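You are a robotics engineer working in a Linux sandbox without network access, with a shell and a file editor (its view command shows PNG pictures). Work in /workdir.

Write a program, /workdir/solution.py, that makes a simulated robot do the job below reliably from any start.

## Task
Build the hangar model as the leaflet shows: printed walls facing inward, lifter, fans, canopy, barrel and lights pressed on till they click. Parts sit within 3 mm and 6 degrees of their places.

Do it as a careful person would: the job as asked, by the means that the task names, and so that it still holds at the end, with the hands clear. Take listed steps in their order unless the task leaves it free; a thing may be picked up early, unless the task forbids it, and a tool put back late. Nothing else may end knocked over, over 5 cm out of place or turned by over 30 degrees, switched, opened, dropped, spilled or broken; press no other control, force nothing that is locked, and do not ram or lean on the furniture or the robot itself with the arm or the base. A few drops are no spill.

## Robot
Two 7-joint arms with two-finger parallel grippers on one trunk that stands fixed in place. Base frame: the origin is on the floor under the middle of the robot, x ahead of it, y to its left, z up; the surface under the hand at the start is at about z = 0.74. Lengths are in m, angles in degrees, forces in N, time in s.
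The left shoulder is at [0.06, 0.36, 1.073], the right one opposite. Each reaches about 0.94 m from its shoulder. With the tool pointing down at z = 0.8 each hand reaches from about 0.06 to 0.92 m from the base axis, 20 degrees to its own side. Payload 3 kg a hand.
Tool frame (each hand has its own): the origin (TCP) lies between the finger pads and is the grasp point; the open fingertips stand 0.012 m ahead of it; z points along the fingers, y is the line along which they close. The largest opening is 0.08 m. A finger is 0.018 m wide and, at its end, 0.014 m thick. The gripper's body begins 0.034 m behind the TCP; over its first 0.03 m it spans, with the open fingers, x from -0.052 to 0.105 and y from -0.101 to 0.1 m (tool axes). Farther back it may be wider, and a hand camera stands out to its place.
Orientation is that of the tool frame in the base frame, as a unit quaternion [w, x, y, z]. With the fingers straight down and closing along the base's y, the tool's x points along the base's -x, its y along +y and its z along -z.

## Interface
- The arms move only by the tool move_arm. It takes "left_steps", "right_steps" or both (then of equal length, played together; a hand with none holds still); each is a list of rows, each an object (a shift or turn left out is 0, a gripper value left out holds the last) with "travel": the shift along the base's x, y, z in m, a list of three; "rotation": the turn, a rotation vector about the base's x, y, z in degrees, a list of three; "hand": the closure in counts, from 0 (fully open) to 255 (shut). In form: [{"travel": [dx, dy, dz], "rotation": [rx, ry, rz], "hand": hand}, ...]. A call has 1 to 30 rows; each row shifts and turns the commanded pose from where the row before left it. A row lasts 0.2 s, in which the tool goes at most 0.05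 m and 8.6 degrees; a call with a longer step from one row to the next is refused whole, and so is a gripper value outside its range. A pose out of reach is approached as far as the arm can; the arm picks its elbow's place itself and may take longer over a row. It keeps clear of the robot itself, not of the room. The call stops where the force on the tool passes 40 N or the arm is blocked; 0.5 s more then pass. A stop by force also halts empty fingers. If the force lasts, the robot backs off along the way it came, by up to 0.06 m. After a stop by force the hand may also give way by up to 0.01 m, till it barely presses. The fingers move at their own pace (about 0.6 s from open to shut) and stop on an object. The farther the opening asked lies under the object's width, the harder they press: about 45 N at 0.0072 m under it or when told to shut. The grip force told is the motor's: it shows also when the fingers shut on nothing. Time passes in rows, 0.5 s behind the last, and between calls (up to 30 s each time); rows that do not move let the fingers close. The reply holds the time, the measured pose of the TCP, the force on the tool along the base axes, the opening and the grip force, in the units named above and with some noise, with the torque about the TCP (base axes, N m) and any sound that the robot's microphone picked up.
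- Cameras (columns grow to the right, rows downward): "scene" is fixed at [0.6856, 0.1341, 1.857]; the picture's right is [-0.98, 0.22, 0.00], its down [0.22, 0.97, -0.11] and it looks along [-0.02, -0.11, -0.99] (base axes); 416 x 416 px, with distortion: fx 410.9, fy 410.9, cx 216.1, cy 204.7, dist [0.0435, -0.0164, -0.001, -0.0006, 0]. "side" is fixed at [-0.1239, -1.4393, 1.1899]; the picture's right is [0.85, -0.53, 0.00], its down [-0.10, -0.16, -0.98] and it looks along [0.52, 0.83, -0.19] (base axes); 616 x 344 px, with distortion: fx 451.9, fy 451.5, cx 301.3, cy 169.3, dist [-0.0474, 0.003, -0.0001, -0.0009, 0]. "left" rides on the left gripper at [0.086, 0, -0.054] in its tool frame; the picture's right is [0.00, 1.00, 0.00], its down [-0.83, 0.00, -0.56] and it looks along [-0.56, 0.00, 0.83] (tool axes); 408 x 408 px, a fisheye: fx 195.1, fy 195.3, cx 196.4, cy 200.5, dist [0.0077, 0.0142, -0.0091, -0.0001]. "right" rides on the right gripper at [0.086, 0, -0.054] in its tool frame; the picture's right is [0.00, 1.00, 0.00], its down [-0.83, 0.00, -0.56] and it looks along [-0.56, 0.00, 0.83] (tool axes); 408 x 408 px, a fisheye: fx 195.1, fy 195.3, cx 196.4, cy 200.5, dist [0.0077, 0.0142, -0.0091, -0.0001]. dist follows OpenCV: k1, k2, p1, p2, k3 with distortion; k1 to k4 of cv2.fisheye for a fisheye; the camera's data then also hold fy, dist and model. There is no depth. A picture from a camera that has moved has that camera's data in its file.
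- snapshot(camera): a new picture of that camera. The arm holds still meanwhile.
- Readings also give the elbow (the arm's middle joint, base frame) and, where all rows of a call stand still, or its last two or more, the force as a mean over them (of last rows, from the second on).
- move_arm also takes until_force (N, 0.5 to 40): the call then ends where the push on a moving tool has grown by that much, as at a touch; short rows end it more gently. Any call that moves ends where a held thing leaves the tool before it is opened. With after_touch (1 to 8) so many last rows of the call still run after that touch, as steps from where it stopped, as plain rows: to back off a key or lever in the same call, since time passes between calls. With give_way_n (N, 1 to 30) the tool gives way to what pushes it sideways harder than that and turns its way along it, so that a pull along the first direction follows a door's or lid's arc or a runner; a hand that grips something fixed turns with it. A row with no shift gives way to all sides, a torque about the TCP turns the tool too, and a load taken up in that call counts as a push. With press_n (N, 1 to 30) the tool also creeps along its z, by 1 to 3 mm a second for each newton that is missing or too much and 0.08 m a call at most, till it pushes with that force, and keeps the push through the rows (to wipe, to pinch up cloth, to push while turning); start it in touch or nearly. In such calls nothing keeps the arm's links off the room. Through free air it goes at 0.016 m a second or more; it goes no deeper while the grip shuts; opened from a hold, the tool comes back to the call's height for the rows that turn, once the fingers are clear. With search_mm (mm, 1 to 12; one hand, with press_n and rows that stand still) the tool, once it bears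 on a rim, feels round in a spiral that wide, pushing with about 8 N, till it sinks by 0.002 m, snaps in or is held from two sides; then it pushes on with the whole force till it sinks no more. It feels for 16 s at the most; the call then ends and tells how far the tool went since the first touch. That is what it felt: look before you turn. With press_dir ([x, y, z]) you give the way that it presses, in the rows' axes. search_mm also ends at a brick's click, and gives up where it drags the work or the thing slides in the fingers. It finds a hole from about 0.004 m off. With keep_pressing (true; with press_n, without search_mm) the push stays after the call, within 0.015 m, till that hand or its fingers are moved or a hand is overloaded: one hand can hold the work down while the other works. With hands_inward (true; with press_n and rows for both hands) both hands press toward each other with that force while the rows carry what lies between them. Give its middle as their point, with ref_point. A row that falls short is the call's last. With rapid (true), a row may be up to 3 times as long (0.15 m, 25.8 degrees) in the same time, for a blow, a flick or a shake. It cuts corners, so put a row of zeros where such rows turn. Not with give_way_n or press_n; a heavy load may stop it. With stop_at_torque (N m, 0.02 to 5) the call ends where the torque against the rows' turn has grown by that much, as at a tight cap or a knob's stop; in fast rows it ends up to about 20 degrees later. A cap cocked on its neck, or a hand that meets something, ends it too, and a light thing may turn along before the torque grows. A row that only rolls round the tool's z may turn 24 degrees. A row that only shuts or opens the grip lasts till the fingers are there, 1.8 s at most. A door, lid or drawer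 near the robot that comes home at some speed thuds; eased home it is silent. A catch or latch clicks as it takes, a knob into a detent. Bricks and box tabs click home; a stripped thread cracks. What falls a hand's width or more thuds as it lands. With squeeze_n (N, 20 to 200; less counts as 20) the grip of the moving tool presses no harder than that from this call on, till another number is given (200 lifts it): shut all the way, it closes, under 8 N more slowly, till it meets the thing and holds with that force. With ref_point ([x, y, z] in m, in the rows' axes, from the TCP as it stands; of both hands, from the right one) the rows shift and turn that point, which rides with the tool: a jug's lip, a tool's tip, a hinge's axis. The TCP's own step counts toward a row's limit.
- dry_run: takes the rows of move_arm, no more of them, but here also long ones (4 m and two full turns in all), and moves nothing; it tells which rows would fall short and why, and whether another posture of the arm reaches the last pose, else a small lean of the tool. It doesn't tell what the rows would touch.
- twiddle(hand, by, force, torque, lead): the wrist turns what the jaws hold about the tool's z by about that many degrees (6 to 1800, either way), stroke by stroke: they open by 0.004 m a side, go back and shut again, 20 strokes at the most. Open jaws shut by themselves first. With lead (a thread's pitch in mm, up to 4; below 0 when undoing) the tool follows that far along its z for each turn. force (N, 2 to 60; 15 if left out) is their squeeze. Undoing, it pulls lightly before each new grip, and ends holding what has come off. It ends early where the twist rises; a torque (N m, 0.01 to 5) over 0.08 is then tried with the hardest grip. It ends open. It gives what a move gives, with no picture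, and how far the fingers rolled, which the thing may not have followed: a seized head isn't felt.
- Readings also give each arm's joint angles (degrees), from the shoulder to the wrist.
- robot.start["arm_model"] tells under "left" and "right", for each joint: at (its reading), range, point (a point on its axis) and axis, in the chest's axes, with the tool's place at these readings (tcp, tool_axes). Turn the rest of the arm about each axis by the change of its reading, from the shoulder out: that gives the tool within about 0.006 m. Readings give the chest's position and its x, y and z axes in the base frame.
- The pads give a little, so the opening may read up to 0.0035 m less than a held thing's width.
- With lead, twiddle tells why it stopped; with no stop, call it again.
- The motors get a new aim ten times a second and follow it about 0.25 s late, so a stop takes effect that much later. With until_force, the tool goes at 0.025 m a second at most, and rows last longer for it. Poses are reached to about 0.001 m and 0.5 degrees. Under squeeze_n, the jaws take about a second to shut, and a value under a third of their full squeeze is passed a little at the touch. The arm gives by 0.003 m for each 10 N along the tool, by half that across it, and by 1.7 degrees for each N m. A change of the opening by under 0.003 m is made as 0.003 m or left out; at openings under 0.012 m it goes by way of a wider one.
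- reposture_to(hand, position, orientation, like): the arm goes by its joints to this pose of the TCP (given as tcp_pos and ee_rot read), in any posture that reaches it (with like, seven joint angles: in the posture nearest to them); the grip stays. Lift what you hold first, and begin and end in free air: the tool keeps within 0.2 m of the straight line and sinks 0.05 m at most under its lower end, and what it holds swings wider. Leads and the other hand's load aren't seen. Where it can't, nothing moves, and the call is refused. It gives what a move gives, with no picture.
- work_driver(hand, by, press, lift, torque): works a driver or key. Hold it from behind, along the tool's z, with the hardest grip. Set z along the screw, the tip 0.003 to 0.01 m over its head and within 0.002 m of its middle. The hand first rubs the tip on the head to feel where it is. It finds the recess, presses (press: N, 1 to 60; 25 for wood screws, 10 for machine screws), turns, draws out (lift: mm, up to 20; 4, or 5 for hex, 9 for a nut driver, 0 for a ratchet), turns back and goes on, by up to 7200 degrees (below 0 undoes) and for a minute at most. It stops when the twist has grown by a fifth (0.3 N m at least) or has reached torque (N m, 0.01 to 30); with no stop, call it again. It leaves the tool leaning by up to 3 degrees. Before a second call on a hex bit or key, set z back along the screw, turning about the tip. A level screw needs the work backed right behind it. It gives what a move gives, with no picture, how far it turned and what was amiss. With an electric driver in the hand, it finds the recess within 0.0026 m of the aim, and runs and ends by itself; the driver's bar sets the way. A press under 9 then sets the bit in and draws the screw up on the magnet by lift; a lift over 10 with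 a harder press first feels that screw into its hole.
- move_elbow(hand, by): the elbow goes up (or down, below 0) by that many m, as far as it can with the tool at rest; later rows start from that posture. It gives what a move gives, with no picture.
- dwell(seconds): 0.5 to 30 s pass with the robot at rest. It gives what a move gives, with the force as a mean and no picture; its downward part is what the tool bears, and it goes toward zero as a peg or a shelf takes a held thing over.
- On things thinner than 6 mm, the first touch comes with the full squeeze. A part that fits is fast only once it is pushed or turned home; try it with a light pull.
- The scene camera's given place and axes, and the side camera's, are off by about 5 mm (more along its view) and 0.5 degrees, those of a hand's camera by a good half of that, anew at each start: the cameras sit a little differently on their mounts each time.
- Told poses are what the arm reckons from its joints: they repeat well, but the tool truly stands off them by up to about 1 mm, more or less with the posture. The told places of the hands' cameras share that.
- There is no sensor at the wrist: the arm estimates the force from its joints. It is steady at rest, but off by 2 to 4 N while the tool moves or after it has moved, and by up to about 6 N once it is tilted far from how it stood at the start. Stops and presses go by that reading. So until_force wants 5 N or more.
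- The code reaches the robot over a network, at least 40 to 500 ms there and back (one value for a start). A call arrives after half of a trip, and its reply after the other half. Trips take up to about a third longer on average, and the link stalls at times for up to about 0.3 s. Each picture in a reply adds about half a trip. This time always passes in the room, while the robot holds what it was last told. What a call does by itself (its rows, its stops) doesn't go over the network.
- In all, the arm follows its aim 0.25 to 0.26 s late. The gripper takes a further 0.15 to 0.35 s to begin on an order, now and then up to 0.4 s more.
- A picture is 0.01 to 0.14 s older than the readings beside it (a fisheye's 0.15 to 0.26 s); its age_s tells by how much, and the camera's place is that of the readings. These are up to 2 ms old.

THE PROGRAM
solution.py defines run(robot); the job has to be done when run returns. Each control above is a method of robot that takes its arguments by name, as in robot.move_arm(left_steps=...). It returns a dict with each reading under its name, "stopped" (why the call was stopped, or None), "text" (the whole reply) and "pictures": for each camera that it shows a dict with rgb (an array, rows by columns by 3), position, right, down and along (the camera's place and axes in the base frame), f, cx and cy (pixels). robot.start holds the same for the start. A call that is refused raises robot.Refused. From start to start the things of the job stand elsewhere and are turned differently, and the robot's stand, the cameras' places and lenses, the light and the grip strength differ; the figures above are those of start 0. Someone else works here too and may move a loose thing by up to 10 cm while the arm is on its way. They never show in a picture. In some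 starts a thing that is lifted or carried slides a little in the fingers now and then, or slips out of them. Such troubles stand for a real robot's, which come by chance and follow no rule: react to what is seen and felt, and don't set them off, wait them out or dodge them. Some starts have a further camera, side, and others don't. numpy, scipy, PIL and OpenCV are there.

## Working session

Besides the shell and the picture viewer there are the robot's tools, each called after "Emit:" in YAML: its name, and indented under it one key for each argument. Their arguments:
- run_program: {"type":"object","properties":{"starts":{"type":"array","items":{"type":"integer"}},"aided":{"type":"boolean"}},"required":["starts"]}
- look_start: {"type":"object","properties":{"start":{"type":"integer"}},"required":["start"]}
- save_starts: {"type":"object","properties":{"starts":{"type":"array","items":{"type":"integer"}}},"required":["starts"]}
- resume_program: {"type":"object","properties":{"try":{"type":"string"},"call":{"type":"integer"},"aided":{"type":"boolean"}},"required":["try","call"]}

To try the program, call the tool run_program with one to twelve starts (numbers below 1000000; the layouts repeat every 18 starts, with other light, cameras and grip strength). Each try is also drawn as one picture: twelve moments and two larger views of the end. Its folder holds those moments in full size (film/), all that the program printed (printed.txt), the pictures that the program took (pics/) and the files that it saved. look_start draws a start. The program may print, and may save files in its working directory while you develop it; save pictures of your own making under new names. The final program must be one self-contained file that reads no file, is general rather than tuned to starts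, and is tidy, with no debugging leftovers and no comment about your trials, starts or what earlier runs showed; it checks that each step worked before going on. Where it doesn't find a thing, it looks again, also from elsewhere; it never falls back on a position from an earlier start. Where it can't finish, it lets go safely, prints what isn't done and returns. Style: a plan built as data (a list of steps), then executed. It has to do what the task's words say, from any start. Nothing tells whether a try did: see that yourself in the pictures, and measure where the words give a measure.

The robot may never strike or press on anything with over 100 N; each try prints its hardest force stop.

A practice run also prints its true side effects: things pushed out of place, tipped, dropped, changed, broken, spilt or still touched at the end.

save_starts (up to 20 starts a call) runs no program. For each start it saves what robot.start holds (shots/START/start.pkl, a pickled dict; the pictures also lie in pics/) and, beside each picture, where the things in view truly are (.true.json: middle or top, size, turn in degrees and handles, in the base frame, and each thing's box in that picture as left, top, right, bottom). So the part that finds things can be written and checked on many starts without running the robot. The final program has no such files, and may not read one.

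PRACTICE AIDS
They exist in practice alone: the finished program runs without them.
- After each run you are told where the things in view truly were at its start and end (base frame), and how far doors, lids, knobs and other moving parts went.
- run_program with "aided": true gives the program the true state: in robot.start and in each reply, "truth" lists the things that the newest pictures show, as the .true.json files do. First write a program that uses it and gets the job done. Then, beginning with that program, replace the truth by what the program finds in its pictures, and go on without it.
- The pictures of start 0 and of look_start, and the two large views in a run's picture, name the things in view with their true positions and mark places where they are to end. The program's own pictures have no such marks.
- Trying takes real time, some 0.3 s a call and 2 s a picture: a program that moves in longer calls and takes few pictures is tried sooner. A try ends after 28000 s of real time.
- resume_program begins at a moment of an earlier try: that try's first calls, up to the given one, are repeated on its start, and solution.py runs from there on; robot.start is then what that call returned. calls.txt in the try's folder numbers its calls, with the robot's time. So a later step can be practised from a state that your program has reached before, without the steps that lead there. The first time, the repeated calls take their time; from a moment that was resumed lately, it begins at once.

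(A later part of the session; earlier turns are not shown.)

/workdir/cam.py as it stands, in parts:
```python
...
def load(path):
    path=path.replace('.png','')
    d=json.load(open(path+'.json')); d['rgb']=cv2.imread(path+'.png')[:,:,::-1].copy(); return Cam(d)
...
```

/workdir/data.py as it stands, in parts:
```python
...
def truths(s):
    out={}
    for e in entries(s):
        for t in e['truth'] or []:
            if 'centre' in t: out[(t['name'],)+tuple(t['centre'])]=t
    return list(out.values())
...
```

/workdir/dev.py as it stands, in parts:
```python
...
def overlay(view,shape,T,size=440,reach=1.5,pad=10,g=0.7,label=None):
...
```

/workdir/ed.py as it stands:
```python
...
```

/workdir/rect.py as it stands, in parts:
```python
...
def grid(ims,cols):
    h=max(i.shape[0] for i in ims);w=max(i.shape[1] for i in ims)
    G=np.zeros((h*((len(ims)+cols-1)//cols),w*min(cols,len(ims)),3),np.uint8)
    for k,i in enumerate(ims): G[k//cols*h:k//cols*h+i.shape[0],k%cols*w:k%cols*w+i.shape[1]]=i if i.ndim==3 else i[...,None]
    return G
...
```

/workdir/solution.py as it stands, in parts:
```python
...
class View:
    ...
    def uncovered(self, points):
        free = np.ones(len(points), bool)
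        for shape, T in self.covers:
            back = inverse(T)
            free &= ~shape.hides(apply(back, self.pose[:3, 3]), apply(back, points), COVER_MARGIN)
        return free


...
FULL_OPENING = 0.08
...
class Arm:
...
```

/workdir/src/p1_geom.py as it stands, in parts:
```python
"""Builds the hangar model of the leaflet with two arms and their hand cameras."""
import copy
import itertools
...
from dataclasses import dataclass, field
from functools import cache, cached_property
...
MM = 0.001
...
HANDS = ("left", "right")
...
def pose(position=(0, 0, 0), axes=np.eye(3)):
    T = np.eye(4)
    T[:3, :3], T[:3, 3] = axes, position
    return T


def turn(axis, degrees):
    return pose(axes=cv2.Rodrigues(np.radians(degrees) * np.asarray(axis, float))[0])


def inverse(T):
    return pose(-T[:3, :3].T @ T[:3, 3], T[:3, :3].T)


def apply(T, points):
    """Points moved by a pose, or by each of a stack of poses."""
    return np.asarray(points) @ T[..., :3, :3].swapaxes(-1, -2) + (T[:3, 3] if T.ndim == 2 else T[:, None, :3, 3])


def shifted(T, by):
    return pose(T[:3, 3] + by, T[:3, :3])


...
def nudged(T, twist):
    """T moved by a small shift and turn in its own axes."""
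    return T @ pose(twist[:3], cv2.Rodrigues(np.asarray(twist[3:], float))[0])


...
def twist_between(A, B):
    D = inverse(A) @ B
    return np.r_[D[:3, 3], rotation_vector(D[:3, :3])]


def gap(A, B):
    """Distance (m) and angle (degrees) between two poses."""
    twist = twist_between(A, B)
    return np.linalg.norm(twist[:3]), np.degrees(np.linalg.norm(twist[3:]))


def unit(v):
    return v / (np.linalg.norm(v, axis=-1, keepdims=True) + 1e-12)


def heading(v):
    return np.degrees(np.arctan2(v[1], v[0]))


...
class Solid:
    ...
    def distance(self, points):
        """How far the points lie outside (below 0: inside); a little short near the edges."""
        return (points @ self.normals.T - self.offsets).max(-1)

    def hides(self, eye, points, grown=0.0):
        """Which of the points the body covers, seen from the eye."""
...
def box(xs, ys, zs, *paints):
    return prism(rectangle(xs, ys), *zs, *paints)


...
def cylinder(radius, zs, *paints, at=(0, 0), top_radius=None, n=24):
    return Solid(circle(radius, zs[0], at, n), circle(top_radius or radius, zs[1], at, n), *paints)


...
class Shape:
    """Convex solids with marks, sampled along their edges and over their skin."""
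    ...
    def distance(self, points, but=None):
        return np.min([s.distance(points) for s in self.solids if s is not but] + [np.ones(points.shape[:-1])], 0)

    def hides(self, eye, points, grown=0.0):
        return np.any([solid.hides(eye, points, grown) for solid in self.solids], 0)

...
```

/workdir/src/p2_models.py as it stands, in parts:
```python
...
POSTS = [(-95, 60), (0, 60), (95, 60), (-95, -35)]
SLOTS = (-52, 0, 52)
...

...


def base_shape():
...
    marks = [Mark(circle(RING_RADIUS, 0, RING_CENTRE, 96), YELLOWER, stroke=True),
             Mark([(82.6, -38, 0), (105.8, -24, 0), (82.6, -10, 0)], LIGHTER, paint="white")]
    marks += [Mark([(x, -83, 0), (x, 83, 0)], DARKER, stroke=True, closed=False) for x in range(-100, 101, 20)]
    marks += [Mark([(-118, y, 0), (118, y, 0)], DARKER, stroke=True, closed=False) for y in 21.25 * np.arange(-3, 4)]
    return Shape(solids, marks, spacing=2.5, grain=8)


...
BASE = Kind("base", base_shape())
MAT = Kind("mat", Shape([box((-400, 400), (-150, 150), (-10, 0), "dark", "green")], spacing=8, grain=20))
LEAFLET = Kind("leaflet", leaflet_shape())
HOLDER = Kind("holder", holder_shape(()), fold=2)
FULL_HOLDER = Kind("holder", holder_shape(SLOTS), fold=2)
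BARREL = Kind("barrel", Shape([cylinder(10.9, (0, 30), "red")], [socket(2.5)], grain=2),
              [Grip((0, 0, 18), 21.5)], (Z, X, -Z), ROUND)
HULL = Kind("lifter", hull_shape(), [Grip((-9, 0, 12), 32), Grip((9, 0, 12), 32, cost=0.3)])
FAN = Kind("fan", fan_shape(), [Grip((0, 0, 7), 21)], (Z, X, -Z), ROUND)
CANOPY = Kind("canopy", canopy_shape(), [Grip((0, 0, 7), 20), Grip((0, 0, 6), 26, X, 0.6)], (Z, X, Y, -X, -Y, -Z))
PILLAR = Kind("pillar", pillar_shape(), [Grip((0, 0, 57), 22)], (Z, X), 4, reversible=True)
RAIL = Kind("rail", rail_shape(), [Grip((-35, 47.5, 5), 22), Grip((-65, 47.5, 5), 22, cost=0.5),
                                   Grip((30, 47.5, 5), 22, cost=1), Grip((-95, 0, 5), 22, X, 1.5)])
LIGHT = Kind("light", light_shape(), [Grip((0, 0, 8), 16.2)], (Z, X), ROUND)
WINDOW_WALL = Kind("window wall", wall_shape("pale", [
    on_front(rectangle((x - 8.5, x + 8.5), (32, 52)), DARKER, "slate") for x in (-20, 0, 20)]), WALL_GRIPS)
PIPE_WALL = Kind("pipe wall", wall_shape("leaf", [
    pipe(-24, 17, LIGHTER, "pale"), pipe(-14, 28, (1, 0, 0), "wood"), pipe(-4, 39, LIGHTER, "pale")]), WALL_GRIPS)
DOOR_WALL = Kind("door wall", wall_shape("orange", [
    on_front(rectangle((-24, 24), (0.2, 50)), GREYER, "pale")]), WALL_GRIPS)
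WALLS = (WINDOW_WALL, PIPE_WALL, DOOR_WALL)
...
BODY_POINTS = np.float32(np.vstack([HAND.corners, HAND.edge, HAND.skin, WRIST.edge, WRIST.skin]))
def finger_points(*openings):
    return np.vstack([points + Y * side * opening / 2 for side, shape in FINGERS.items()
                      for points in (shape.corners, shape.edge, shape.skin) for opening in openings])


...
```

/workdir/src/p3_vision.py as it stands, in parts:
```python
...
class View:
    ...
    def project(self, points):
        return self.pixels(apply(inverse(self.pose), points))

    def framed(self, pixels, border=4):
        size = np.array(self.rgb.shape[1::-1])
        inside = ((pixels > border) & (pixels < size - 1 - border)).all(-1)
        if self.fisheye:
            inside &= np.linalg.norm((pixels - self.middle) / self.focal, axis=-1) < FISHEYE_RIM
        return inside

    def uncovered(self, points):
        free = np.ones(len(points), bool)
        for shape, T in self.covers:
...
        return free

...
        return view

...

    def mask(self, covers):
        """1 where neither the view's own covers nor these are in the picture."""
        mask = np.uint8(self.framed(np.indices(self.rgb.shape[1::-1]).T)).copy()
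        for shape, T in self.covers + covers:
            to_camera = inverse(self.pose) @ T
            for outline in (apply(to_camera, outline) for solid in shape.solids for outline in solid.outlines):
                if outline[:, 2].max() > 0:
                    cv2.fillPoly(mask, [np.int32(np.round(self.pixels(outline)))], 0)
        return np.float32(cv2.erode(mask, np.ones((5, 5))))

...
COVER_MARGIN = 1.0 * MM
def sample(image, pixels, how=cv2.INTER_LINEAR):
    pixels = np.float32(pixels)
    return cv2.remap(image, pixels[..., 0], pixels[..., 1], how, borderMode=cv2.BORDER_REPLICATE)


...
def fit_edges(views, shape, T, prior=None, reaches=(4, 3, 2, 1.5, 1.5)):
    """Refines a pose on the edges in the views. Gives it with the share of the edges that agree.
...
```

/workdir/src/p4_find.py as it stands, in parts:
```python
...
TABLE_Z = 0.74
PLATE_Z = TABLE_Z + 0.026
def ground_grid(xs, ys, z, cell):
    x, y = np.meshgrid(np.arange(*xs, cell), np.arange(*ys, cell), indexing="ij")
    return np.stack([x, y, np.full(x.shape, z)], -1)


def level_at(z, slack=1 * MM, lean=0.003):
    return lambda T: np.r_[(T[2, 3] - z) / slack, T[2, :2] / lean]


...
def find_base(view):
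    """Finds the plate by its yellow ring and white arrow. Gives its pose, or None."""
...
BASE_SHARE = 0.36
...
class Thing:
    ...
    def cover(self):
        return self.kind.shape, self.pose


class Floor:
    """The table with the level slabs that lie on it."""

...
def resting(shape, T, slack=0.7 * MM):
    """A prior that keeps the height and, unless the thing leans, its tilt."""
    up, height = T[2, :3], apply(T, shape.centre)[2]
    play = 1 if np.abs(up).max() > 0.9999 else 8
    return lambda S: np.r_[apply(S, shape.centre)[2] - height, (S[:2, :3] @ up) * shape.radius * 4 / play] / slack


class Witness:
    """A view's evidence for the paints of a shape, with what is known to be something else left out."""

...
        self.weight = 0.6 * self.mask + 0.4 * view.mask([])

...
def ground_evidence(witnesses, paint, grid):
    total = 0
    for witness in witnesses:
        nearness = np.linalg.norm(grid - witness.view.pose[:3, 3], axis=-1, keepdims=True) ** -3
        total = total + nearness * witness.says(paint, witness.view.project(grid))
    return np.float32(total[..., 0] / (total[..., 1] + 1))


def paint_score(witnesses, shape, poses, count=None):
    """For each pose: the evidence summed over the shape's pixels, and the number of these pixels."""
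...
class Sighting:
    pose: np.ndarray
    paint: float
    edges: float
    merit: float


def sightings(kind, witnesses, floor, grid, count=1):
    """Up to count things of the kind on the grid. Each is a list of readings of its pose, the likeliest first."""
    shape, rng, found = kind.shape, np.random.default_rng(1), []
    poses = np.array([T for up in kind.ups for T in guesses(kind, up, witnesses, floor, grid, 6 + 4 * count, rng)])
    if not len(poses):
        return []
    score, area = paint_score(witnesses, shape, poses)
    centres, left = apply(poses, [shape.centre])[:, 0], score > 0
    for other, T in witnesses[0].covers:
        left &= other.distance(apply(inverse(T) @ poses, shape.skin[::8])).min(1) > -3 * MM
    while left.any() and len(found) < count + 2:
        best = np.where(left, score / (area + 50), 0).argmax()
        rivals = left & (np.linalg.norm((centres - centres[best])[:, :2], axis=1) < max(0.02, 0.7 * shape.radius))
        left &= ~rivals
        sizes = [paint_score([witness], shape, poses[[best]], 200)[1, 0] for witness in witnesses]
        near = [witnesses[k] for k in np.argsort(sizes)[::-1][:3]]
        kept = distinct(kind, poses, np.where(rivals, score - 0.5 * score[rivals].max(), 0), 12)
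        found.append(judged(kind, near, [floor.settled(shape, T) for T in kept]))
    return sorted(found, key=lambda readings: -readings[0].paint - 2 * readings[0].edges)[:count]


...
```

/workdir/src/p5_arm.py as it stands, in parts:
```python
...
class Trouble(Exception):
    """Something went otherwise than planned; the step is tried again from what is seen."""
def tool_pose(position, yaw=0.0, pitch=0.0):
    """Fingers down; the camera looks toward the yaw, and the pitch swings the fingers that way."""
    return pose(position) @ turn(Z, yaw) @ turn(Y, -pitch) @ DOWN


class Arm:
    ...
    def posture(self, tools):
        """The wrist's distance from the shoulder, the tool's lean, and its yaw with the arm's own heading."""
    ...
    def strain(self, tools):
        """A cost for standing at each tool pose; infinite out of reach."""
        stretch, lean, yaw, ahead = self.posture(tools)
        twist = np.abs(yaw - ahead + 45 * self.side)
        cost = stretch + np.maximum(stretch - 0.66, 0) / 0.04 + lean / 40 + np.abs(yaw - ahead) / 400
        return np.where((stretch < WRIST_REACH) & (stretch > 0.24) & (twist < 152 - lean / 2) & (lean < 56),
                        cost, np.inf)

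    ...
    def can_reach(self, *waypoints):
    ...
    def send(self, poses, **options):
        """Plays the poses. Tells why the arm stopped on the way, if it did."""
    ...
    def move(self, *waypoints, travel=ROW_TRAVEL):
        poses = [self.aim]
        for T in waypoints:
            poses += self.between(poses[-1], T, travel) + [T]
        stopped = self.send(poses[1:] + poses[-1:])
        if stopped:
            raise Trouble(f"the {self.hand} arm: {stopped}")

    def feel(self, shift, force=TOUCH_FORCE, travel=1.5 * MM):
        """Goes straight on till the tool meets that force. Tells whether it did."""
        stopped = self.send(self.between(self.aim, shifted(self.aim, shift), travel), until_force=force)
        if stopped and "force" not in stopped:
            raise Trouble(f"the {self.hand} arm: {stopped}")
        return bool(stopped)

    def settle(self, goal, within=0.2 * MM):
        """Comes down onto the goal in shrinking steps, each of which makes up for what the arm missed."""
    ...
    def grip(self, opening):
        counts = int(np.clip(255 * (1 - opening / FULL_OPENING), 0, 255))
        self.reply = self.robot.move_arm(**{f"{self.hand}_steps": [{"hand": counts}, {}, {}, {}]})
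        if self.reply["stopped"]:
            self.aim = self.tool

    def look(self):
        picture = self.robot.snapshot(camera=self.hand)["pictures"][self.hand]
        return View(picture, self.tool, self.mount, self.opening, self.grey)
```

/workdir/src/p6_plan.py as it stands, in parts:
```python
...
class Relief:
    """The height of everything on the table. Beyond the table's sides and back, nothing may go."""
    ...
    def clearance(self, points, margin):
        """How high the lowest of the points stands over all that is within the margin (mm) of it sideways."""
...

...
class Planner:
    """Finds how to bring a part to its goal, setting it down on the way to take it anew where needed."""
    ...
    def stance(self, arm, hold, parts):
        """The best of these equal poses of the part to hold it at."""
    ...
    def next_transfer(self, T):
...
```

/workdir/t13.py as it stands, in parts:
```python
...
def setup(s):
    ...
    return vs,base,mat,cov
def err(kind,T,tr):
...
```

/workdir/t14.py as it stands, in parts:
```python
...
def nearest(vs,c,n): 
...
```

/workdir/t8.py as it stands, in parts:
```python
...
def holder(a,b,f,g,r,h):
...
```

```bash
cd /workdir; cat > src/p7_bench.py <<'E'


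# ---------------------------------------------------------------- what is where

KIT = [RAIL, HULL] + 4 * [PILLAR] + [BARREL, CANOPY] + 2 * [LIGHT] + 2 * [FAN]
PART_SHARE = 0.4


def square_round(centre, half):
    return ground_grid(centre[0] + np.array([-half, half]), centre[1] + np.array([-half, half]), 0, 3 * MM)


class Bench:
    """The things on the table, as last seen."""

    def __init__(self, base):
        self.base, self.middle = Thing(BASE, base), base[:3, 3].copy()
        self.mat = self.leaflet = self.holder = None
        self.parts = []

    def things(self, *but):
        return [t for t in [self.mat, self.base, self.leaflet, self.holder] + self.parts if t and t not in but]

    @property
    def floor(self):
        return Floor([slab for slab in (self.mat, self.base) if slab])

    @property
    def table(self):
        x, y = self.middle[:2]
        return ground_grid((x - TABLE_IN_FRONT, x + TABLE_BEHIND), (y - TABLE_HALF_WIDTH, y + TABLE_HALF_WIDTH),
                           TABLE_Z, 4 * MM)

    def relief(self, *but):
        return Relief(self.middle, self.things(*but))

    def covers(self, *but):
        return [t.cover for t in self.things(self.mat, self.base, *but)] + [(POST_SHAPE, self.base.pose)]

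    def witnesses(self, views, *but):
        return [Witness(view, self.covers(*but)) for view in views]

    def move_base(self, T):
        for part in self.parts:
            if part.built:
                part.pose = T @ inverse(self.base.pose) @ part.pose
        self.base.pose = T

    def missing(self):
        have = [thing.kind for thing in self.things()]
        return list((Counter([MAT, LEAFLET, HOLDER, *WALLS] + KIT) - Counter(have)).elements())

    def find_missing(self, views):
        self.mat = self.mat or self.find_mat(views)
        self.leaflet = self.leaflet or self.find_leaflet(views)
        if not self.holder:
            self.find_holder(views)
        for kind, count in Counter(kind for kind in self.missing() if kind in KIT).items():
            for best, *_ in sightings(kind, self.witnesses(views), self.floor, self.table, count):
                if best.edges > PART_SHARE:
                    self.parts.append(Thing(kind, best.pose))

    def find_mat(self, views):
        green = ground_evidence(self.witnesses(views), "green", self.table + Z * 0.01)
        centre = self.table.reshape(-1, 3)[cv2.blur(green, (200, 75), borderType=cv2.BORDER_CONSTANT).argmax()]
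        guess = pose(centre + Z * 0.01) @ turn(Z, -90)
        T, share = fit_edges(views, MAT.shape, guess, level_at(guess[2, 3], 1e-5, 1e-5), (6, 4, 3, 2))
        return Thing(MAT, T) if share > 0.25 else None

    def find_leaflet(self, views):
        """Finds the line where the paper meets the table."""
        witnesses = self.witnesses(views)
        bare = np.maximum(*(ground_evidence(witnesses, paint, self.table) for paint in ("wood", "green")))
        paper = cv2.blur(-bare, (106, 3), borderType=cv2.BORDER_CONSTANT)
        rise = np.where(self.table[..., 0] > self.middle[0] + 0.1, 1.5 * paper - np.roll(paper, 3, 0), -9)
        foot = self.table.reshape(-1, 3)[rise.argmax()] - X * 6 * MM
        return Thing(LEAFLET, pose(foot) @ turn(Z, -90))

    def find_holder(self, views):
        table = self.table
        rows, columns = np.nonzero(self.floor.height(table) > TABLE_Z)
        area = table[rows.min():rows.max(), columns.min():columns.max()]
        for best, *_ in sightings(FULL_HOLDER, self.witnesses(views), self.floor, area):
            if best.edges > PART_SHARE:
                self.holder = Thing(HOLDER, best.pose)
                self.parts += self.walls_in_holder(views)

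    def slots(self):
        return [self.holder.pose @ pose(np.array([0, y, 6]) * MM) for y in SLOTS]

    def walls_in_holder(self, views):
        """Tells by the prints which wall stands in which slot, and which way it faces."""
        slots, choices = self.slots(), []
        for slot in slots:
            others = [(DOOR_WALL.shape, T) for T in slots if T is not slot] + [self.holder.cover]
            witnesses, ways = [Witness(view, others, slot[:3, 3]) for view in views], slot @ HOLDER.symmetries
            scores = {kind: paint_score(witnesses, kind.shape, ways)[0] for kind in WALLS}
            choices.append({kind: (score.max(), ways[score.argmax()]) for kind, score in scores.items()})
        order = max(itertools.permutations(WALLS), key=lambda kinds: sum(c[k][0] for c, k in zip(choices, kinds)))
        return [Thing(kind, choice[kind][1]) for choice, kind in zip(choices, order)]

    def locate(self, part, views, within):
        """Finds a part anew near where it was. Tells whether it did."""
        found = sightings(part.kind, self.witnesses(views, part), self.floor, square_round(part.centre, within))
        if found and found[0][0].edges > PART_SHARE:
            part.pose = found[0][0].pose
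            return True
        return False
E
cat > src/p8_build.py <<'E'


# ---------------------------------------------------------------- the plan

@dataclass
class Step:
    """A part's place on the base (mm), how far above it the part meets its pin, post or groove, and how it seats."""
    kind: Kind
    at: tuple
    lead: float
    yaw: float = 0
    clicks: bool = False

    @property
    def place(self):
        return pose(np.array(self.at) * MM) @ turn(Z, self.yaw)


PLAN = [
    Step(BARREL, (-50, 20, 0), 8, clicks=True),
    Step(HULL, (27, -24, 0), 7, clicks=True),
    Step(FAN, (9.5, 16.2, 4.5), 6, clicks=True),
    Step(FAN, (9.5, -64.2, 4.5), 6, clicks=True),
    Step(CANOPY, (30.6, -24, 19.7), 6, clicks=True),
    Step(PILLAR, (-95, -35, 0), 89),
    Step(PILLAR, (-95, 60, 0), 89),
    Step(PILLAR, (0, 60, 0), 89),
    Step(PILLAR, (95, 60, 0), 89),
    Step(WINDOW_WALL, (-47.5, 60, 0), 70),
    Step(PIPE_WALL, (-95, 12.5, 0), 70, yaw=90),
    Step(DOOR_WALL, (47.5, 60, 0), 70),
    Step(RAIL, (0, 12.5, 70), 19),
    Step(LIGHT, (95, 60, 80), 9, clicks=True),
    Step(LIGHT, (-95, -35, 80), 9, clicks=True),
]

# Tool poses over the base: ahead, height, yaw and pitch. Camera places over the table: ahead and outward.
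CALIBRATION_POSES = [(0, 0.9, -20, 0), (0, 0.93, -25, 30), (-0.06, 0.9, -110, 0), (-0.11, 0.9, -25, -20),
                     (-0.07, 0.9, 60, 0)]
SWEEPS = [[(-0.13, 0.17), (0.06, 0.19), (0.06, 0.39), (-0.13, 0.39)],
          [(-0.22, 0.05), (-0.22, 0.29), (-0.03, 0.46), (0.1, 0.3), (-0.03, 0.27), (-0.05, 0.1)]]


# ---------------------------------------------------------------- doing it

class Builder:
    def __init__(self, robot):
        self.arms = [Arm(robot, hand) for hand in HANDS]
        self.bench = None

    # ---- getting about

    def outline(self, arm):
        points = [BODY_POINTS, finger_points(arm.opening)]
        return np.vstack(points + ([apply(arm.grasp, arm.load.kind.shape.skin)] if arm.load else []))

    def lifts(self, arm, poses):
        """How far each tool pose has to rise to keep well clear of everything."""
        relief, outline = self.bench.relief(arm.load), self.outline(arm)
        return np.array([max(0, 0.014 - relief.clearance(apply(T, outline), 15)) for T in poses])

    def go(self, arm, goal):
        """Rises, crosses at a clear height and comes down to the goal; the last stretch it feels its way."""
        for other in self.arms:
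            if other is not arm and goal is not arm.home and gap(other.aim, other.home)[0] > 0.05:
                self.go(other, other.home)
        inward = [shifted(T, (arm.home - T)[:3, 3] * (0.6, 0.6, 0)) for T in (arm.aim, goal)]
        for route in ([arm.aim, goal], [arm.aim, *inward, goal]):
            path = [arm.aim] + [T for A, B in zip(route, route[1:]) for T in arm.between(A, B, 0.012, 5)]
            heights = np.array(path)[:, 2, 3] + self.lifts(arm, path)
            if heights.max() < 1.1:
                break
        else:
            raise Trouble("no clear way")
        waypoints = [shifted(T, Z * (heights.max() - T[2, 3])) for T in route]
        arm.move(*waypoints, shifted(goal, Z * (heights[-1] - goal[2, 3])))
        if heights[-1] > goal[2, 3] + MM and arm.feel(Z * (goal[2, 3] - heights[-1]), 12, 5 * MM):
            raise Trouble("something is in the way")

    def look_from(self, arm, eye):
        """Takes a picture from as near that place as reach and room allow."""
        back = unit((arm.shoulder - eye) * (1, 1, 0))
        poses = [tool_pose(eye + back * retreat, heading(-back), pitch)
                 for retreat in np.arange(0, 0.3, 0.02) for pitch in (0, 15)]
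        poses = [T for T in (T @ pose(-arm.mount[:3, 3]) for T in poses) if arm.posture(T)[0] < WRIST_REACH - 0.01]
        lift, T = min(zip(self.lifts(arm, poses), poses), key=lambda option: option[0] > 0.12)
        self.go(arm, shifted(T, Z * lift))
        return arm.look()

    def nearest_arm(self, point):
        return min(self.arms, key=lambda arm: np.linalg.norm(point - arm.shoulder))

    # ---- looking

    def spot_base(self, arm):
        for x, y in ((0.68, 0.05), (0.76, 0.12), (0.58, -0.05), (0.7, 0.3)):
            arm.move(tool_pose((x, y * arm.side, 0.97), -20 * arm.side))
            base = find_base(arm.look())
            if base is not None:
                return base
        raise Trouble("the base isn't to be seen")

    def calibrate(self, arm):
        base, views = self.bench.base.pose, []
        for ahead, z, yaw, pitch in CALIBRATION_POSES:
            arm.move(tool_pose((base[0, 3] + ahead, base[1, 3] + 0.02 * arm.side, z), yaw * arm.side, pitch))
            views.append(arm.look())
        found = calibrate(views, base)
        if not found:
            raise Trouble("the views of the base don't agree")
        arm.mount, self.bench.base.pose = arm.mount @ found[0], found[1]
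        plate = apply(found[1], BASE.shape.skin[BASE.shape.paint == "grey"])
        arm.grey = np.median(np.vstack([view.colours(plate) for view in views]), 0)
        for view in views:
            view.pose, view.grey = view.tool @ arm.mount, arm.grey
        return views

    def sweep(self, arm, places):
        return [self.look_from(arm, self.bench.middle + (x, y * arm.side, 0.22)) for x, y in places]

    def survey(self):
        left, right = self.arms
        right.move(right.home)
        self.bench, views = Bench(self.spot_base(left)), []
        for arm in self.arms:
            views += self.calibrate(arm)[::2] + self.sweep(arm, SWEEPS[0])
            self.go(arm, arm.home)
        self.bench.find_missing(views)
        if self.bench.missing():
            self.bench.find_missing([view for arm in self.arms for view in self.sweep(arm, SWEEPS[1])])

    def study(self, part):
        """Looks closely at a loose part from three sides."""
        arm = self.nearest_arm(part.centre)
        arm.grip(FULL_OPENING)
        frame = pose(part.centre) @ turn(Z, heading(part.centre - arm.shoulder))
        height = 0.1 + 0.6 * part.kind.shape.radius
        views = [self.look_from(arm, apply(frame, (x, y, height))) for x, y in ((-0.05, 0.07), (-0.05, -0.07), (0, 0))]
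        if part.kind not in WALLS and not any(self.bench.locate(part, views, within) for within in (0.04, 0.16)):
            raise Trouble(f"the {part.kind.name} isn't where it was")

    # ---- taking and setting down

    def plan(self, parts, goal):
        """The part to take and its next carry, checked for reach."""
        banned = []
        for _ in range(6):
            options = [(Planner(self.arms, self.bench.relief(part), self.bench.floor, part.kind, goal, banned)
                        .next_transfer(part.pose), part) for part in parts]
            transfer, part = min(options, key=lambda option: option[0].cost)
            if transfer.cost == np.inf:
                break
            arm, tools = transfer.pick.arm, [transfer.pick.tool, transfer.place.tool]
            failed = next((T for k, T in enumerate(tools) if not arm.can_reach(*tools[:k + 1])), None)
            if failed is None:
                return part, transfer
            banned.append((arm, failed))
        raise Trouble(f"no way to take the {parts[0].kind.name}")

    def pick(self, part, stance):
        arm, shape, T = stance.arm, part.kind.shape, stance.part
        hover = shifted(stance.tool, Z * 0.04)
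        overhead = shifted(hover, (part.centre - (hover @ arm.mount)[:3, 3]) * (0.8, 0.8, 0) + Z * 0.02)
        poses = [overhead, hover] if arm.posture(hover)[1] < 15 and arm.strain(overhead) < np.inf else [hover]
        arm.grip(stance.opening)
        views = []
        for spot, lift in zip(poses, self.lifts(arm, poses)):
            if lift < 0.1 or spot is hover:
                self.go(arm, shifted(spot, Z * lift))
                views.append(arm.look().behind(self.bench.covers(part)))
        T, share = fit_edges(views, shape, T, resting(shape, T))
        if share < PART_SHARE or gap(T, stance.part)[0] > 4 * MM:
            raise Trouble(f"the {part.kind.name} isn't where it was")
        tool = T @ inverse(stance.hold.grasp)
        if arm.feel((tool - arm.aim)[:3, 3] + Z * 4 * MM, 10, 5 * MM):
            raise Trouble("the fingers met something")
        arm.settle(tool, 0.5 * MM)
        slip = inverse(arm.tool) @ tool
        arm.grip(0)
        if not -4.5 * MM < arm.opening - stance.hold.width < 1.5 * MM or arm.opening < 1 * MM:
            raise Trouble(f"the fingers missed the {part.kind.name}")
        arm.load, arm.grasp = part, nudged(np.eye(4), twist_between(np.eye(4), slip) * SLIDING) @ stance.hold.grasp
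        arm.move(shifted(arm.aim, Z * 0.025), travel=8 * MM)

    def let_go(self, arm, opening):
        if arm.load:
            arm.load.pose, arm.load = arm.tool @ arm.grasp, None
        arm.grip(opening)
        arm.move(shifted(arm.aim, Z * 0.035), travel=0.012)

    def set_down(self, stance):
        arm = stance.arm
        self.go(arm, shifted(stance.part @ inverse(arm.grasp), Z * 0.015))
        arm.feel(-Z * 0.016, 6)
        self.let_go(arm, stance.opening)

    # ---- fitting

    def sight(self, arm):
        """Measures the base and the part in the hand in one picture."""
        view, shape, bench = arm.look(), arm.load.kind.shape, self.bench
        held = view.tool @ arm.grasp
        base, share = fit_edges([view.behind([t.cover for t in bench.parts if t is not arm.load] + [(shape, held)])],
                                BASE.shape, bench.base.pose, level_at(PLATE_Z, 1 * MM, 0.002))
        if share < BASE_SHARE:
            raise Trouble("the base isn't where it was")
        bench.move_base(base)
        spread = np.array([0.3 * MM, 0.3 * MM, 0.5 * MM, 0.004, 0.01, 0.004])
        held, share = fit_edges([view.behind(bench.covers(arm.load))], shape, held,
                                lambda T: twist_between(view.tool, T @ inverse(arm.grasp)) / spread)
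        arm.grasp = inverse(view.tool) @ held

    def fit(self, step, stance):
        arm, part, lead = stance.arm, stance.arm.load, step.lead * MM
        place = inverse(self.bench.base.pose) @ stance.part

        def seat(height=0.0):
            return shifted(self.bench.base.pose @ place @ inverse(arm.grasp), Z * height)

        def short():
            return (arm.tool - seat())[2, 3]

        self.go(arm, seat(lead + 0.022))
        self.sight(arm)
        arm.move(seat(lead + 7 * MM), travel=5 * MM)
        self.sight(arm)
        arm.settle(seat(lead + 2 * MM))
        clicks = arm.clicks
        for _ in range(4):
            arm.feel(-Z * (short() + 4 * MM), travel=max(1 * MM, short() / 25))
            if short() < (lead - 2 * MM if step.clicks else 2 * MM):
                break
            arm.send([arm.aim] * 10, press_n=10, search_mm=3, press_dir=[0, 0, -1])
        if step.clicks:
            arm.feel(-Z * 0.02, 30, 1 * MM)
        if short() > 2 * MM or (step.clicks and arm.clicks == clicks):
            raise Trouble(f"the {part.kind.name} doesn't go home")
        self.let_go(arm, stance.opening)
        part.pose, part.built = self.bench.base.pose @ place, True

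    def do(self, step):
        for _ in range(4):
            goal = self.bench.base.pose @ step.place
            part, _ = self.plan([p for p in self.bench.parts if p.kind is step.kind and not p.built], goal)
            self.study(part)
            _, transfer = self.plan([part], goal)
            self.pick(part, transfer.pick)
            if transfer.final:
                return self.fit(step, transfer.place)
            self.set_down(transfer.place)


SLIDING = np.array([1, 0, 1, 0, 1, 0])


def run(robot):
    builder = Builder(robot)
    builder.survey()
    for step in PLAN:
        builder.do(step)
E
python3 - <<'E'
def sub(f,*prs):
    s=open('/workdir/src/'+f).read()
    for a,b in zip(prs[::2],prs[1::2]):
        assert a in s,(f,a); s=s.replace(a,b)
    open('/workdir/src/'+f,'w').write(s)
sub('p1_geom.py',"import itertools\n","import copy\nimport itertools\nfrom collections import Counter\n")
sub('p2_models.py','''    solids = [box((-120, 120), (-85, 85), (-16, 0), "dark", "grey")]
    for x, y in POSTS:
        solids += [box((x - 3.25, x + 3.25), (y - 3.25, y + 3.25), (0, 69)), cylinder(2.25, (69, 89), at=(x, y), n=12)]
''','''    solids = [box((-120, 120), (-85, 85), (-16, 0), "dark", "grey")] + POST_SHAPE.solids
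''','def base_shape():','''POST_SHAPE = Shape([solid for x, y in POSTS for solid in (
    box((x - 3.25, x + 3.25), (y - 3.25, y + 3.25), (0, 69)), cylinder(2.25, (69, 89), at=(x, y), n=12))], (), 9, 9)


def base_shape():''')
sub('p3_vision.py','''    def mask(self, covers):''','''    def behind(self, covers):
        view = copy.copy(self)
        view.covers = self.covers + covers
        return view

    def colours(self, points):
        pixels = self.project(points)
        return sample(self.rgb, pixels[None])[0][self.framed(pixels) & self.uncovered(points)]

    def mask(self, covers):''','''            back = inverse(T)
            free &= ~shape.hides(apply(back, self.pose[:3, 3]), apply(back, points), COVER_MARGIN)
''','''            eye, local = apply(inverse(T), self.pose[:3, 3]), apply(inverse(T), points)
            near = np.linalg.norm(np.cross(unit(local - eye), shape.centre - eye), axis=1) < shape.radius + COVER_MARGIN
            if near.any():
                free[near] &= ~shape.hides(eye, local[near], COVER_MARGIN)
''')
sub('p4_find.py','''    def __init__(self, view, covers):
        self.view, self.covers, self.mask, self.layers = view, covers, view.mask(covers), {}
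''','''    def __init__(self, view, covers, spot=None):
        eye = view.pose[:3, 3]
        before = [(shape, T) for shape, T in covers if spot is None or (T[:3, 3] - spot)[:2] @ (eye - spot)[:2] > 0]
        self.view, self.covers, self.mask, self.layers = view.behind(covers), covers, view.mask(before), {}
''')
open('/workdir/ed.py','w').write('''def sub(f,*prs):
    s=open('/workdir/src/'+f).read()
    for a,b in zip(prs[::2],prs[1::2]):
        assert s.count(a)==1,(f,s.count(a),a); s=s.replace(a,b)
    open('/workdir/src/'+f,'w').write(s)
def between(f,a,b,new):
    s=open('/workdir/src/'+f).read(); i=s.index(a); j=s.index(b,i) if b else len(s)
    open('/workdir/src/'+f,'w').write(s[:i]+new+s[j:])
''')
E
cat > t17.py <<'E'
from t13 import *
class FakeRobot:
    start=pickle.load(open('shots/0/start.pkl','rb'))
    def snapshot(self,camera): return self.start
def show(t):
    if t.cost==np.inf: return 'NONE'
    a=t.pick.arm; f=lambda s:'%.0f/%.0f'%tuple(a.posture(s.tool)[1:3])
    return '%s %.1f[%s>%s]'%(a.hand[0],t.cost,f(t.pick),f(t.place))
if __name__=='__main__':
 arms=[Arm(FakeRobot(),h) for h in HANDS]
 for s in map(int,sys.argv[1:]):
    vs,base,mat,cov=setup(s); tr=truths(s); b=Bench(base.pose); t0=time.time()
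    b.find_missing([v for v in vs if v.tag=='survey']+[v for v in vs if v.tag=='cal'][::2])
    out=[f'{s} {time.time()-t0:.0f}s miss {[k.name for k in b.missing()]} mat {((b.mat.pose-base.pose)[:2,3]/MM).round(1)} leaf {((b.leaflet.pose-base.pose)[:2,3]/MM).round()}']
    for p in b.parts:
        d,ti,ya,t=err(p.kind,p.pose,tr)
        if d>3 or abs(ti)>8 or abs(ya)>8: out.append('!!%s %.0fmm t%.0f(%d) y%.0f'%(p.kind.name,d,ti,t['tilt'],ya))
    pickle.dump([(t.kind.name,t.pose) for t in b.things()],open(f'v/bench{s}.pkl','wb'))
    print(*out,flush=True)
E
export OMP_NUM_THREADS=1 OPENBLAS_NUM_THREADS=1; (python3 t17.py 0 2 3 4 6 8 & python3 t17.py 9 10 11 13 14 15; wait) 2>&1 | tail -20
```

```text
9 30s miss ['holder', 'window wall', 'pipe wall', 'door wall'] mat [ 0.6 -0.7] leaf [178.   4.]
0 31s miss ['holder', 'window wall', 'pipe wall', 'door wall', 'pillar'] mat [-0.3  0. ] leaf [178.   4.]
10 27s miss ['holder', 'window wall', 'pipe wall', 'door wall', 'canopy', 'fan'] mat [-0.1 -0.4] leaf [178.   0.] !!light 212mm t90(0) y-0
2 27s miss ['holder', 'window wall', 'pipe wall', 'door wall'] mat [-0.3 -0. ] leaf [178. -28.] !!barrel 0mm t-43(111) y-0
3 27s miss ['holder', 'window wall', 'pipe wall', 'door wall', 'pillar'] mat [-0.5 -0.4] leaf [178.   0.] !!barrel 0mm t-180(180) y-0
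11 28s miss ['holder', 'window wall', 'pipe wall', 'door wall'] mat [-0.3 -0.3] leaf [178.   0.]
4 27s miss ['holder', 'window wall', 'pipe wall', 'door wall', 'fan'] mat [-0.7  0.7] leaf [178.   0.] !!light 82mm t-90(90) y0
13 27s miss ['holder', 'window wall', 'pipe wall', 'door wall'] mat [0.4 0.4] leaf [182.  44.]
6 29s miss ['holder', 'window wall', 'pipe wall', 'door wall'] mat [-0.6 -0.1] leaf [178.   4.]
14 29s miss ['holder', 'window wall', 'pipe wall', 'door wall'] mat [-0.9 -0.1] leaf [182.  -4.]
8 26s miss ['holder', 'window wall', 'pipe wall', 'door wall', 'fan'] mat [-0.3  0.5] leaf [174.  40.]
15 27s miss ['holder', 'window wall', 'pipe wall', 'door wall'] mat [-0.4  0.1] leaf [178.   0.] !!barrel 1mm t22(68) y-0 !!canopy 3mm t107(31) y-75
```

```bash
cd /workdir; cat > t18.py <<'E'
from t14 import *
ims=[]
for s in (0,3,13):
    vs,base,mat,cov=setup(s); b=Bench(base.pose); b.mat=mat
    sv=[v for v in vs if v.tag=='survey']+[v for v in vs if v.tag=='cal'][::2]
    H=cov[1][1]; W=b.witnesses(sv); near=nearest(sv,H[:3,3],3)
    T,sh=fit_edges(near,FULL_HOLDER.shape,H,resting(FULL_HOLDER.shape,H)); print(sh,gap(T,H),paint_score(W,FULL_HOLDER.shape,T[None]).ravel())
    table=b.table; rows, columns = np.nonzero(b.floor.height(table) > TABLE_Z)
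    F=sightings(FULL_HOLDER,W,b.floor,table[rows.min():rows.max(), columns.min():columns.max()]); print([(r.pose[:3,3],heading(r.pose[:,0]).round(),r.paint,r.edges) for r in F[0][:2]] if F else None)
    ims.append(overlay(near[0],FULL_HOLDER.shape,T,380))
ims.append(overlay(sv[6],LEAFLET.shape,cov[0][1],380))
cv2.imwrite('v/a.png',grid(ims,4))
E
python3 t18.py
```

```text
0.6285033508399328 (np.float64(0.0009425061719215042), np.float64(0.21547175364270957)) [ 7688.1616 23472.0728]
[(array([0.5222, 0.0105, 0.7413]), np.float64(-0.0), np.float64(0.8946999643691818), np.float64(0.10332231788535413))]
0.5567916180768768 (np.float64(0.001052837277290419), np.float64(0.21556106432931585)) [ 9495.04   21627.6765]
[(array([ 0.5231, -0.0214,  0.7454]), np.float64(179.0), np.float64(0.9274215974708424), np.float64(0.10166855817453123)), (array([0.5078, 0.0045, 0.746 ]), np.float64(85.0), np.float64(0.7966643286414564), np.float64(0.09100187478136629))]
0.5304207386020597 (np.float64(0.0017811946516484115), np.float64(0.3060089633947538)) [ 8169.1659 21051.6812]
[(array([0.5604, 0.0312, 0.7468]), np.float64(90.0), np.float64(0.7658737319914936), np.float64(0.1513388460833095)), (array([0.5678, 0.0251, 0.7407]), np.float64(-5.0), np.float64(0.9364673892421133), np.float64(0.07268942296010887))]
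```

View /workdir/v/a.png

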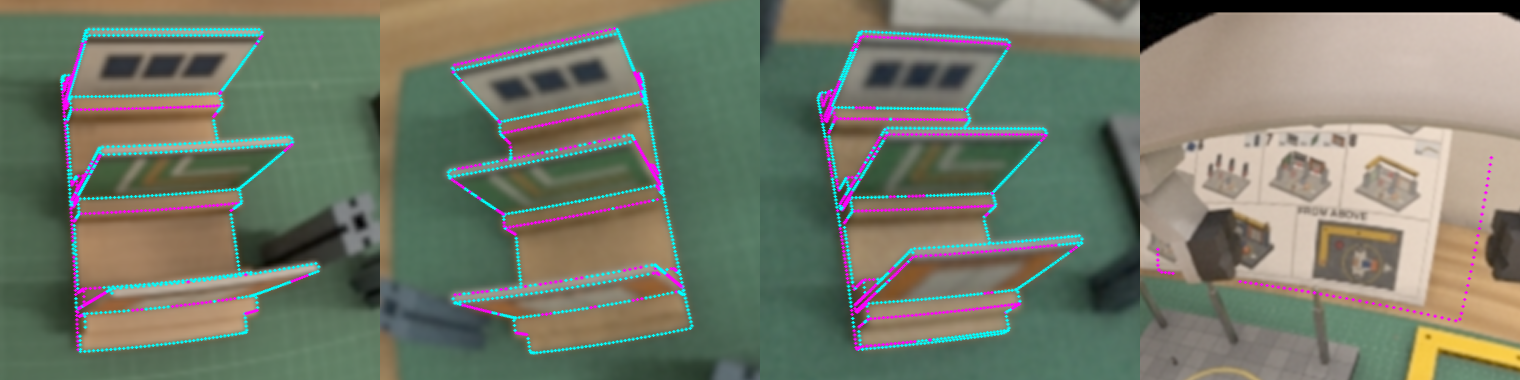

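```bash
cd /workdir; python3 - <<'E'
from ed import *
between('p7_bench.py','        for kind, count in Counter(kind for','    def find_mat','''        for kinds in ([RAIL], [HULL], [PILLAR], [BARREL, CANOPY, LIGHT, FAN]):
            wanted = Counter(kind for kind in self.missing() if kind in kinds)
            witnesses = self.witnesses(views) if wanted else []
            found = [(readings[0], kind) for kind, count in wanted.items()
                     for readings in sightings(kind, witnesses, self.floor, self.table, count + 1)]
            for best, kind in sorted(found, key=lambda option: -option[0].quality):
                part = Thing(kind, best.pose)
                if best.edges > PART_SHARE and kind in self.missing() and not any(map(part.overlaps, self.parts)):
                    self.parts.append(part)

''')
between('p7_bench.py','        table = self.table\n','            if best.edges > PART_SHARE:\n                self.holder','''        witnesses = self.witnesses(views)
        for witness in witnesses:  # the table is wooden too, so only what shows against the mat counts
            witness.mask *= 1 - witness.view.mask([self.mat.cover])
        for best, *_ in sightings(FULL_HOLDER, witnesses, self.floor, self.table):
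''')
sub('p7_bench.py','if not self.holder:','if self.mat and not self.holder:')
sub('p4_find.py','''        return self.kind.shape, self.pose
''','''        return self.kind.shape, self.pose

    def overlaps(self, other):
        return other.kind.shape.distance(apply(inverse(other.pose) @ self.pose, self.kind.shape.skin)).min() < -3 * MM
''','''    merit: float
''','''    merit: float

    @property
    def quality(self):
        return self.paint + 2 * self.edges
''','-readings[0].paint - 2 * readings[0].edges','-readings[0].quality')
E
export OMP_NUM_THREADS=1 OPENBLAS_NUM_THREADS=1; (python3 t17.py 0 2 3 4 6 8 & python3 t17.py 9 10 11 13 14 15; wait) 2>&1 | tail -20
```

```text
9 32s miss [] mat [ 0.6 -0.7] leaf [178.   4.] !!window wall 0mm t0(0) y-179
0 33s miss ['holder', 'window wall', 'pipe wall', 'door wall', 'pillar'] mat [-0.3  0. ] leaf [178.   4.]
2 30s miss [] mat [-0.3 -0. ] leaf [178. -28.] !!window wall 0mm t0(0) y180 !!barrel 0mm t-43(111) y0
10 31s miss ['canopy'] mat [-0.1 -0.4] leaf [178.   0.] !!window wall 0mm t0(0) y180 !!light 110mm t90(90) y-0
3 29s miss ['holder', 'window wall', 'pipe wall', 'door wall', 'pillar'] mat [-0.5 -0.4] leaf [178.   0.] !!barrel 0mm t-180(180) y-0
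11 30s miss [] mat [-0.3 -0.3] leaf [178.   0.] !!window wall 0mm t0(0) y-180
4 30s miss ['holder', 'window wall', 'pipe wall', 'door wall', 'light'] mat [-0.7  0.7] leaf [178.   0.]
13 30s miss ['holder', 'window wall', 'pipe wall', 'door wall'] mat [0.4 0.4] leaf [182.  44.]
6 31s miss ['holder', 'window wall', 'pipe wall', 'door wall'] mat [-0.6 -0.1] leaf [178.   4.]
14 31s miss [] mat [-0.9 -0.1] leaf [182.  -4.] !!window wall 1mm t0(0) y180
8 32s miss ['fan'] mat [-0.3  0.5] leaf [174.  40.] !!window wall 1mm t0(0) y-180
15 33s miss [] mat [-0.4  0.1] leaf [178.   0.] !!window wall 1mm t0(0) y180 !!barrel 1mm t22(68) y-0 !!canopy 4mm t107(31) y-76
```

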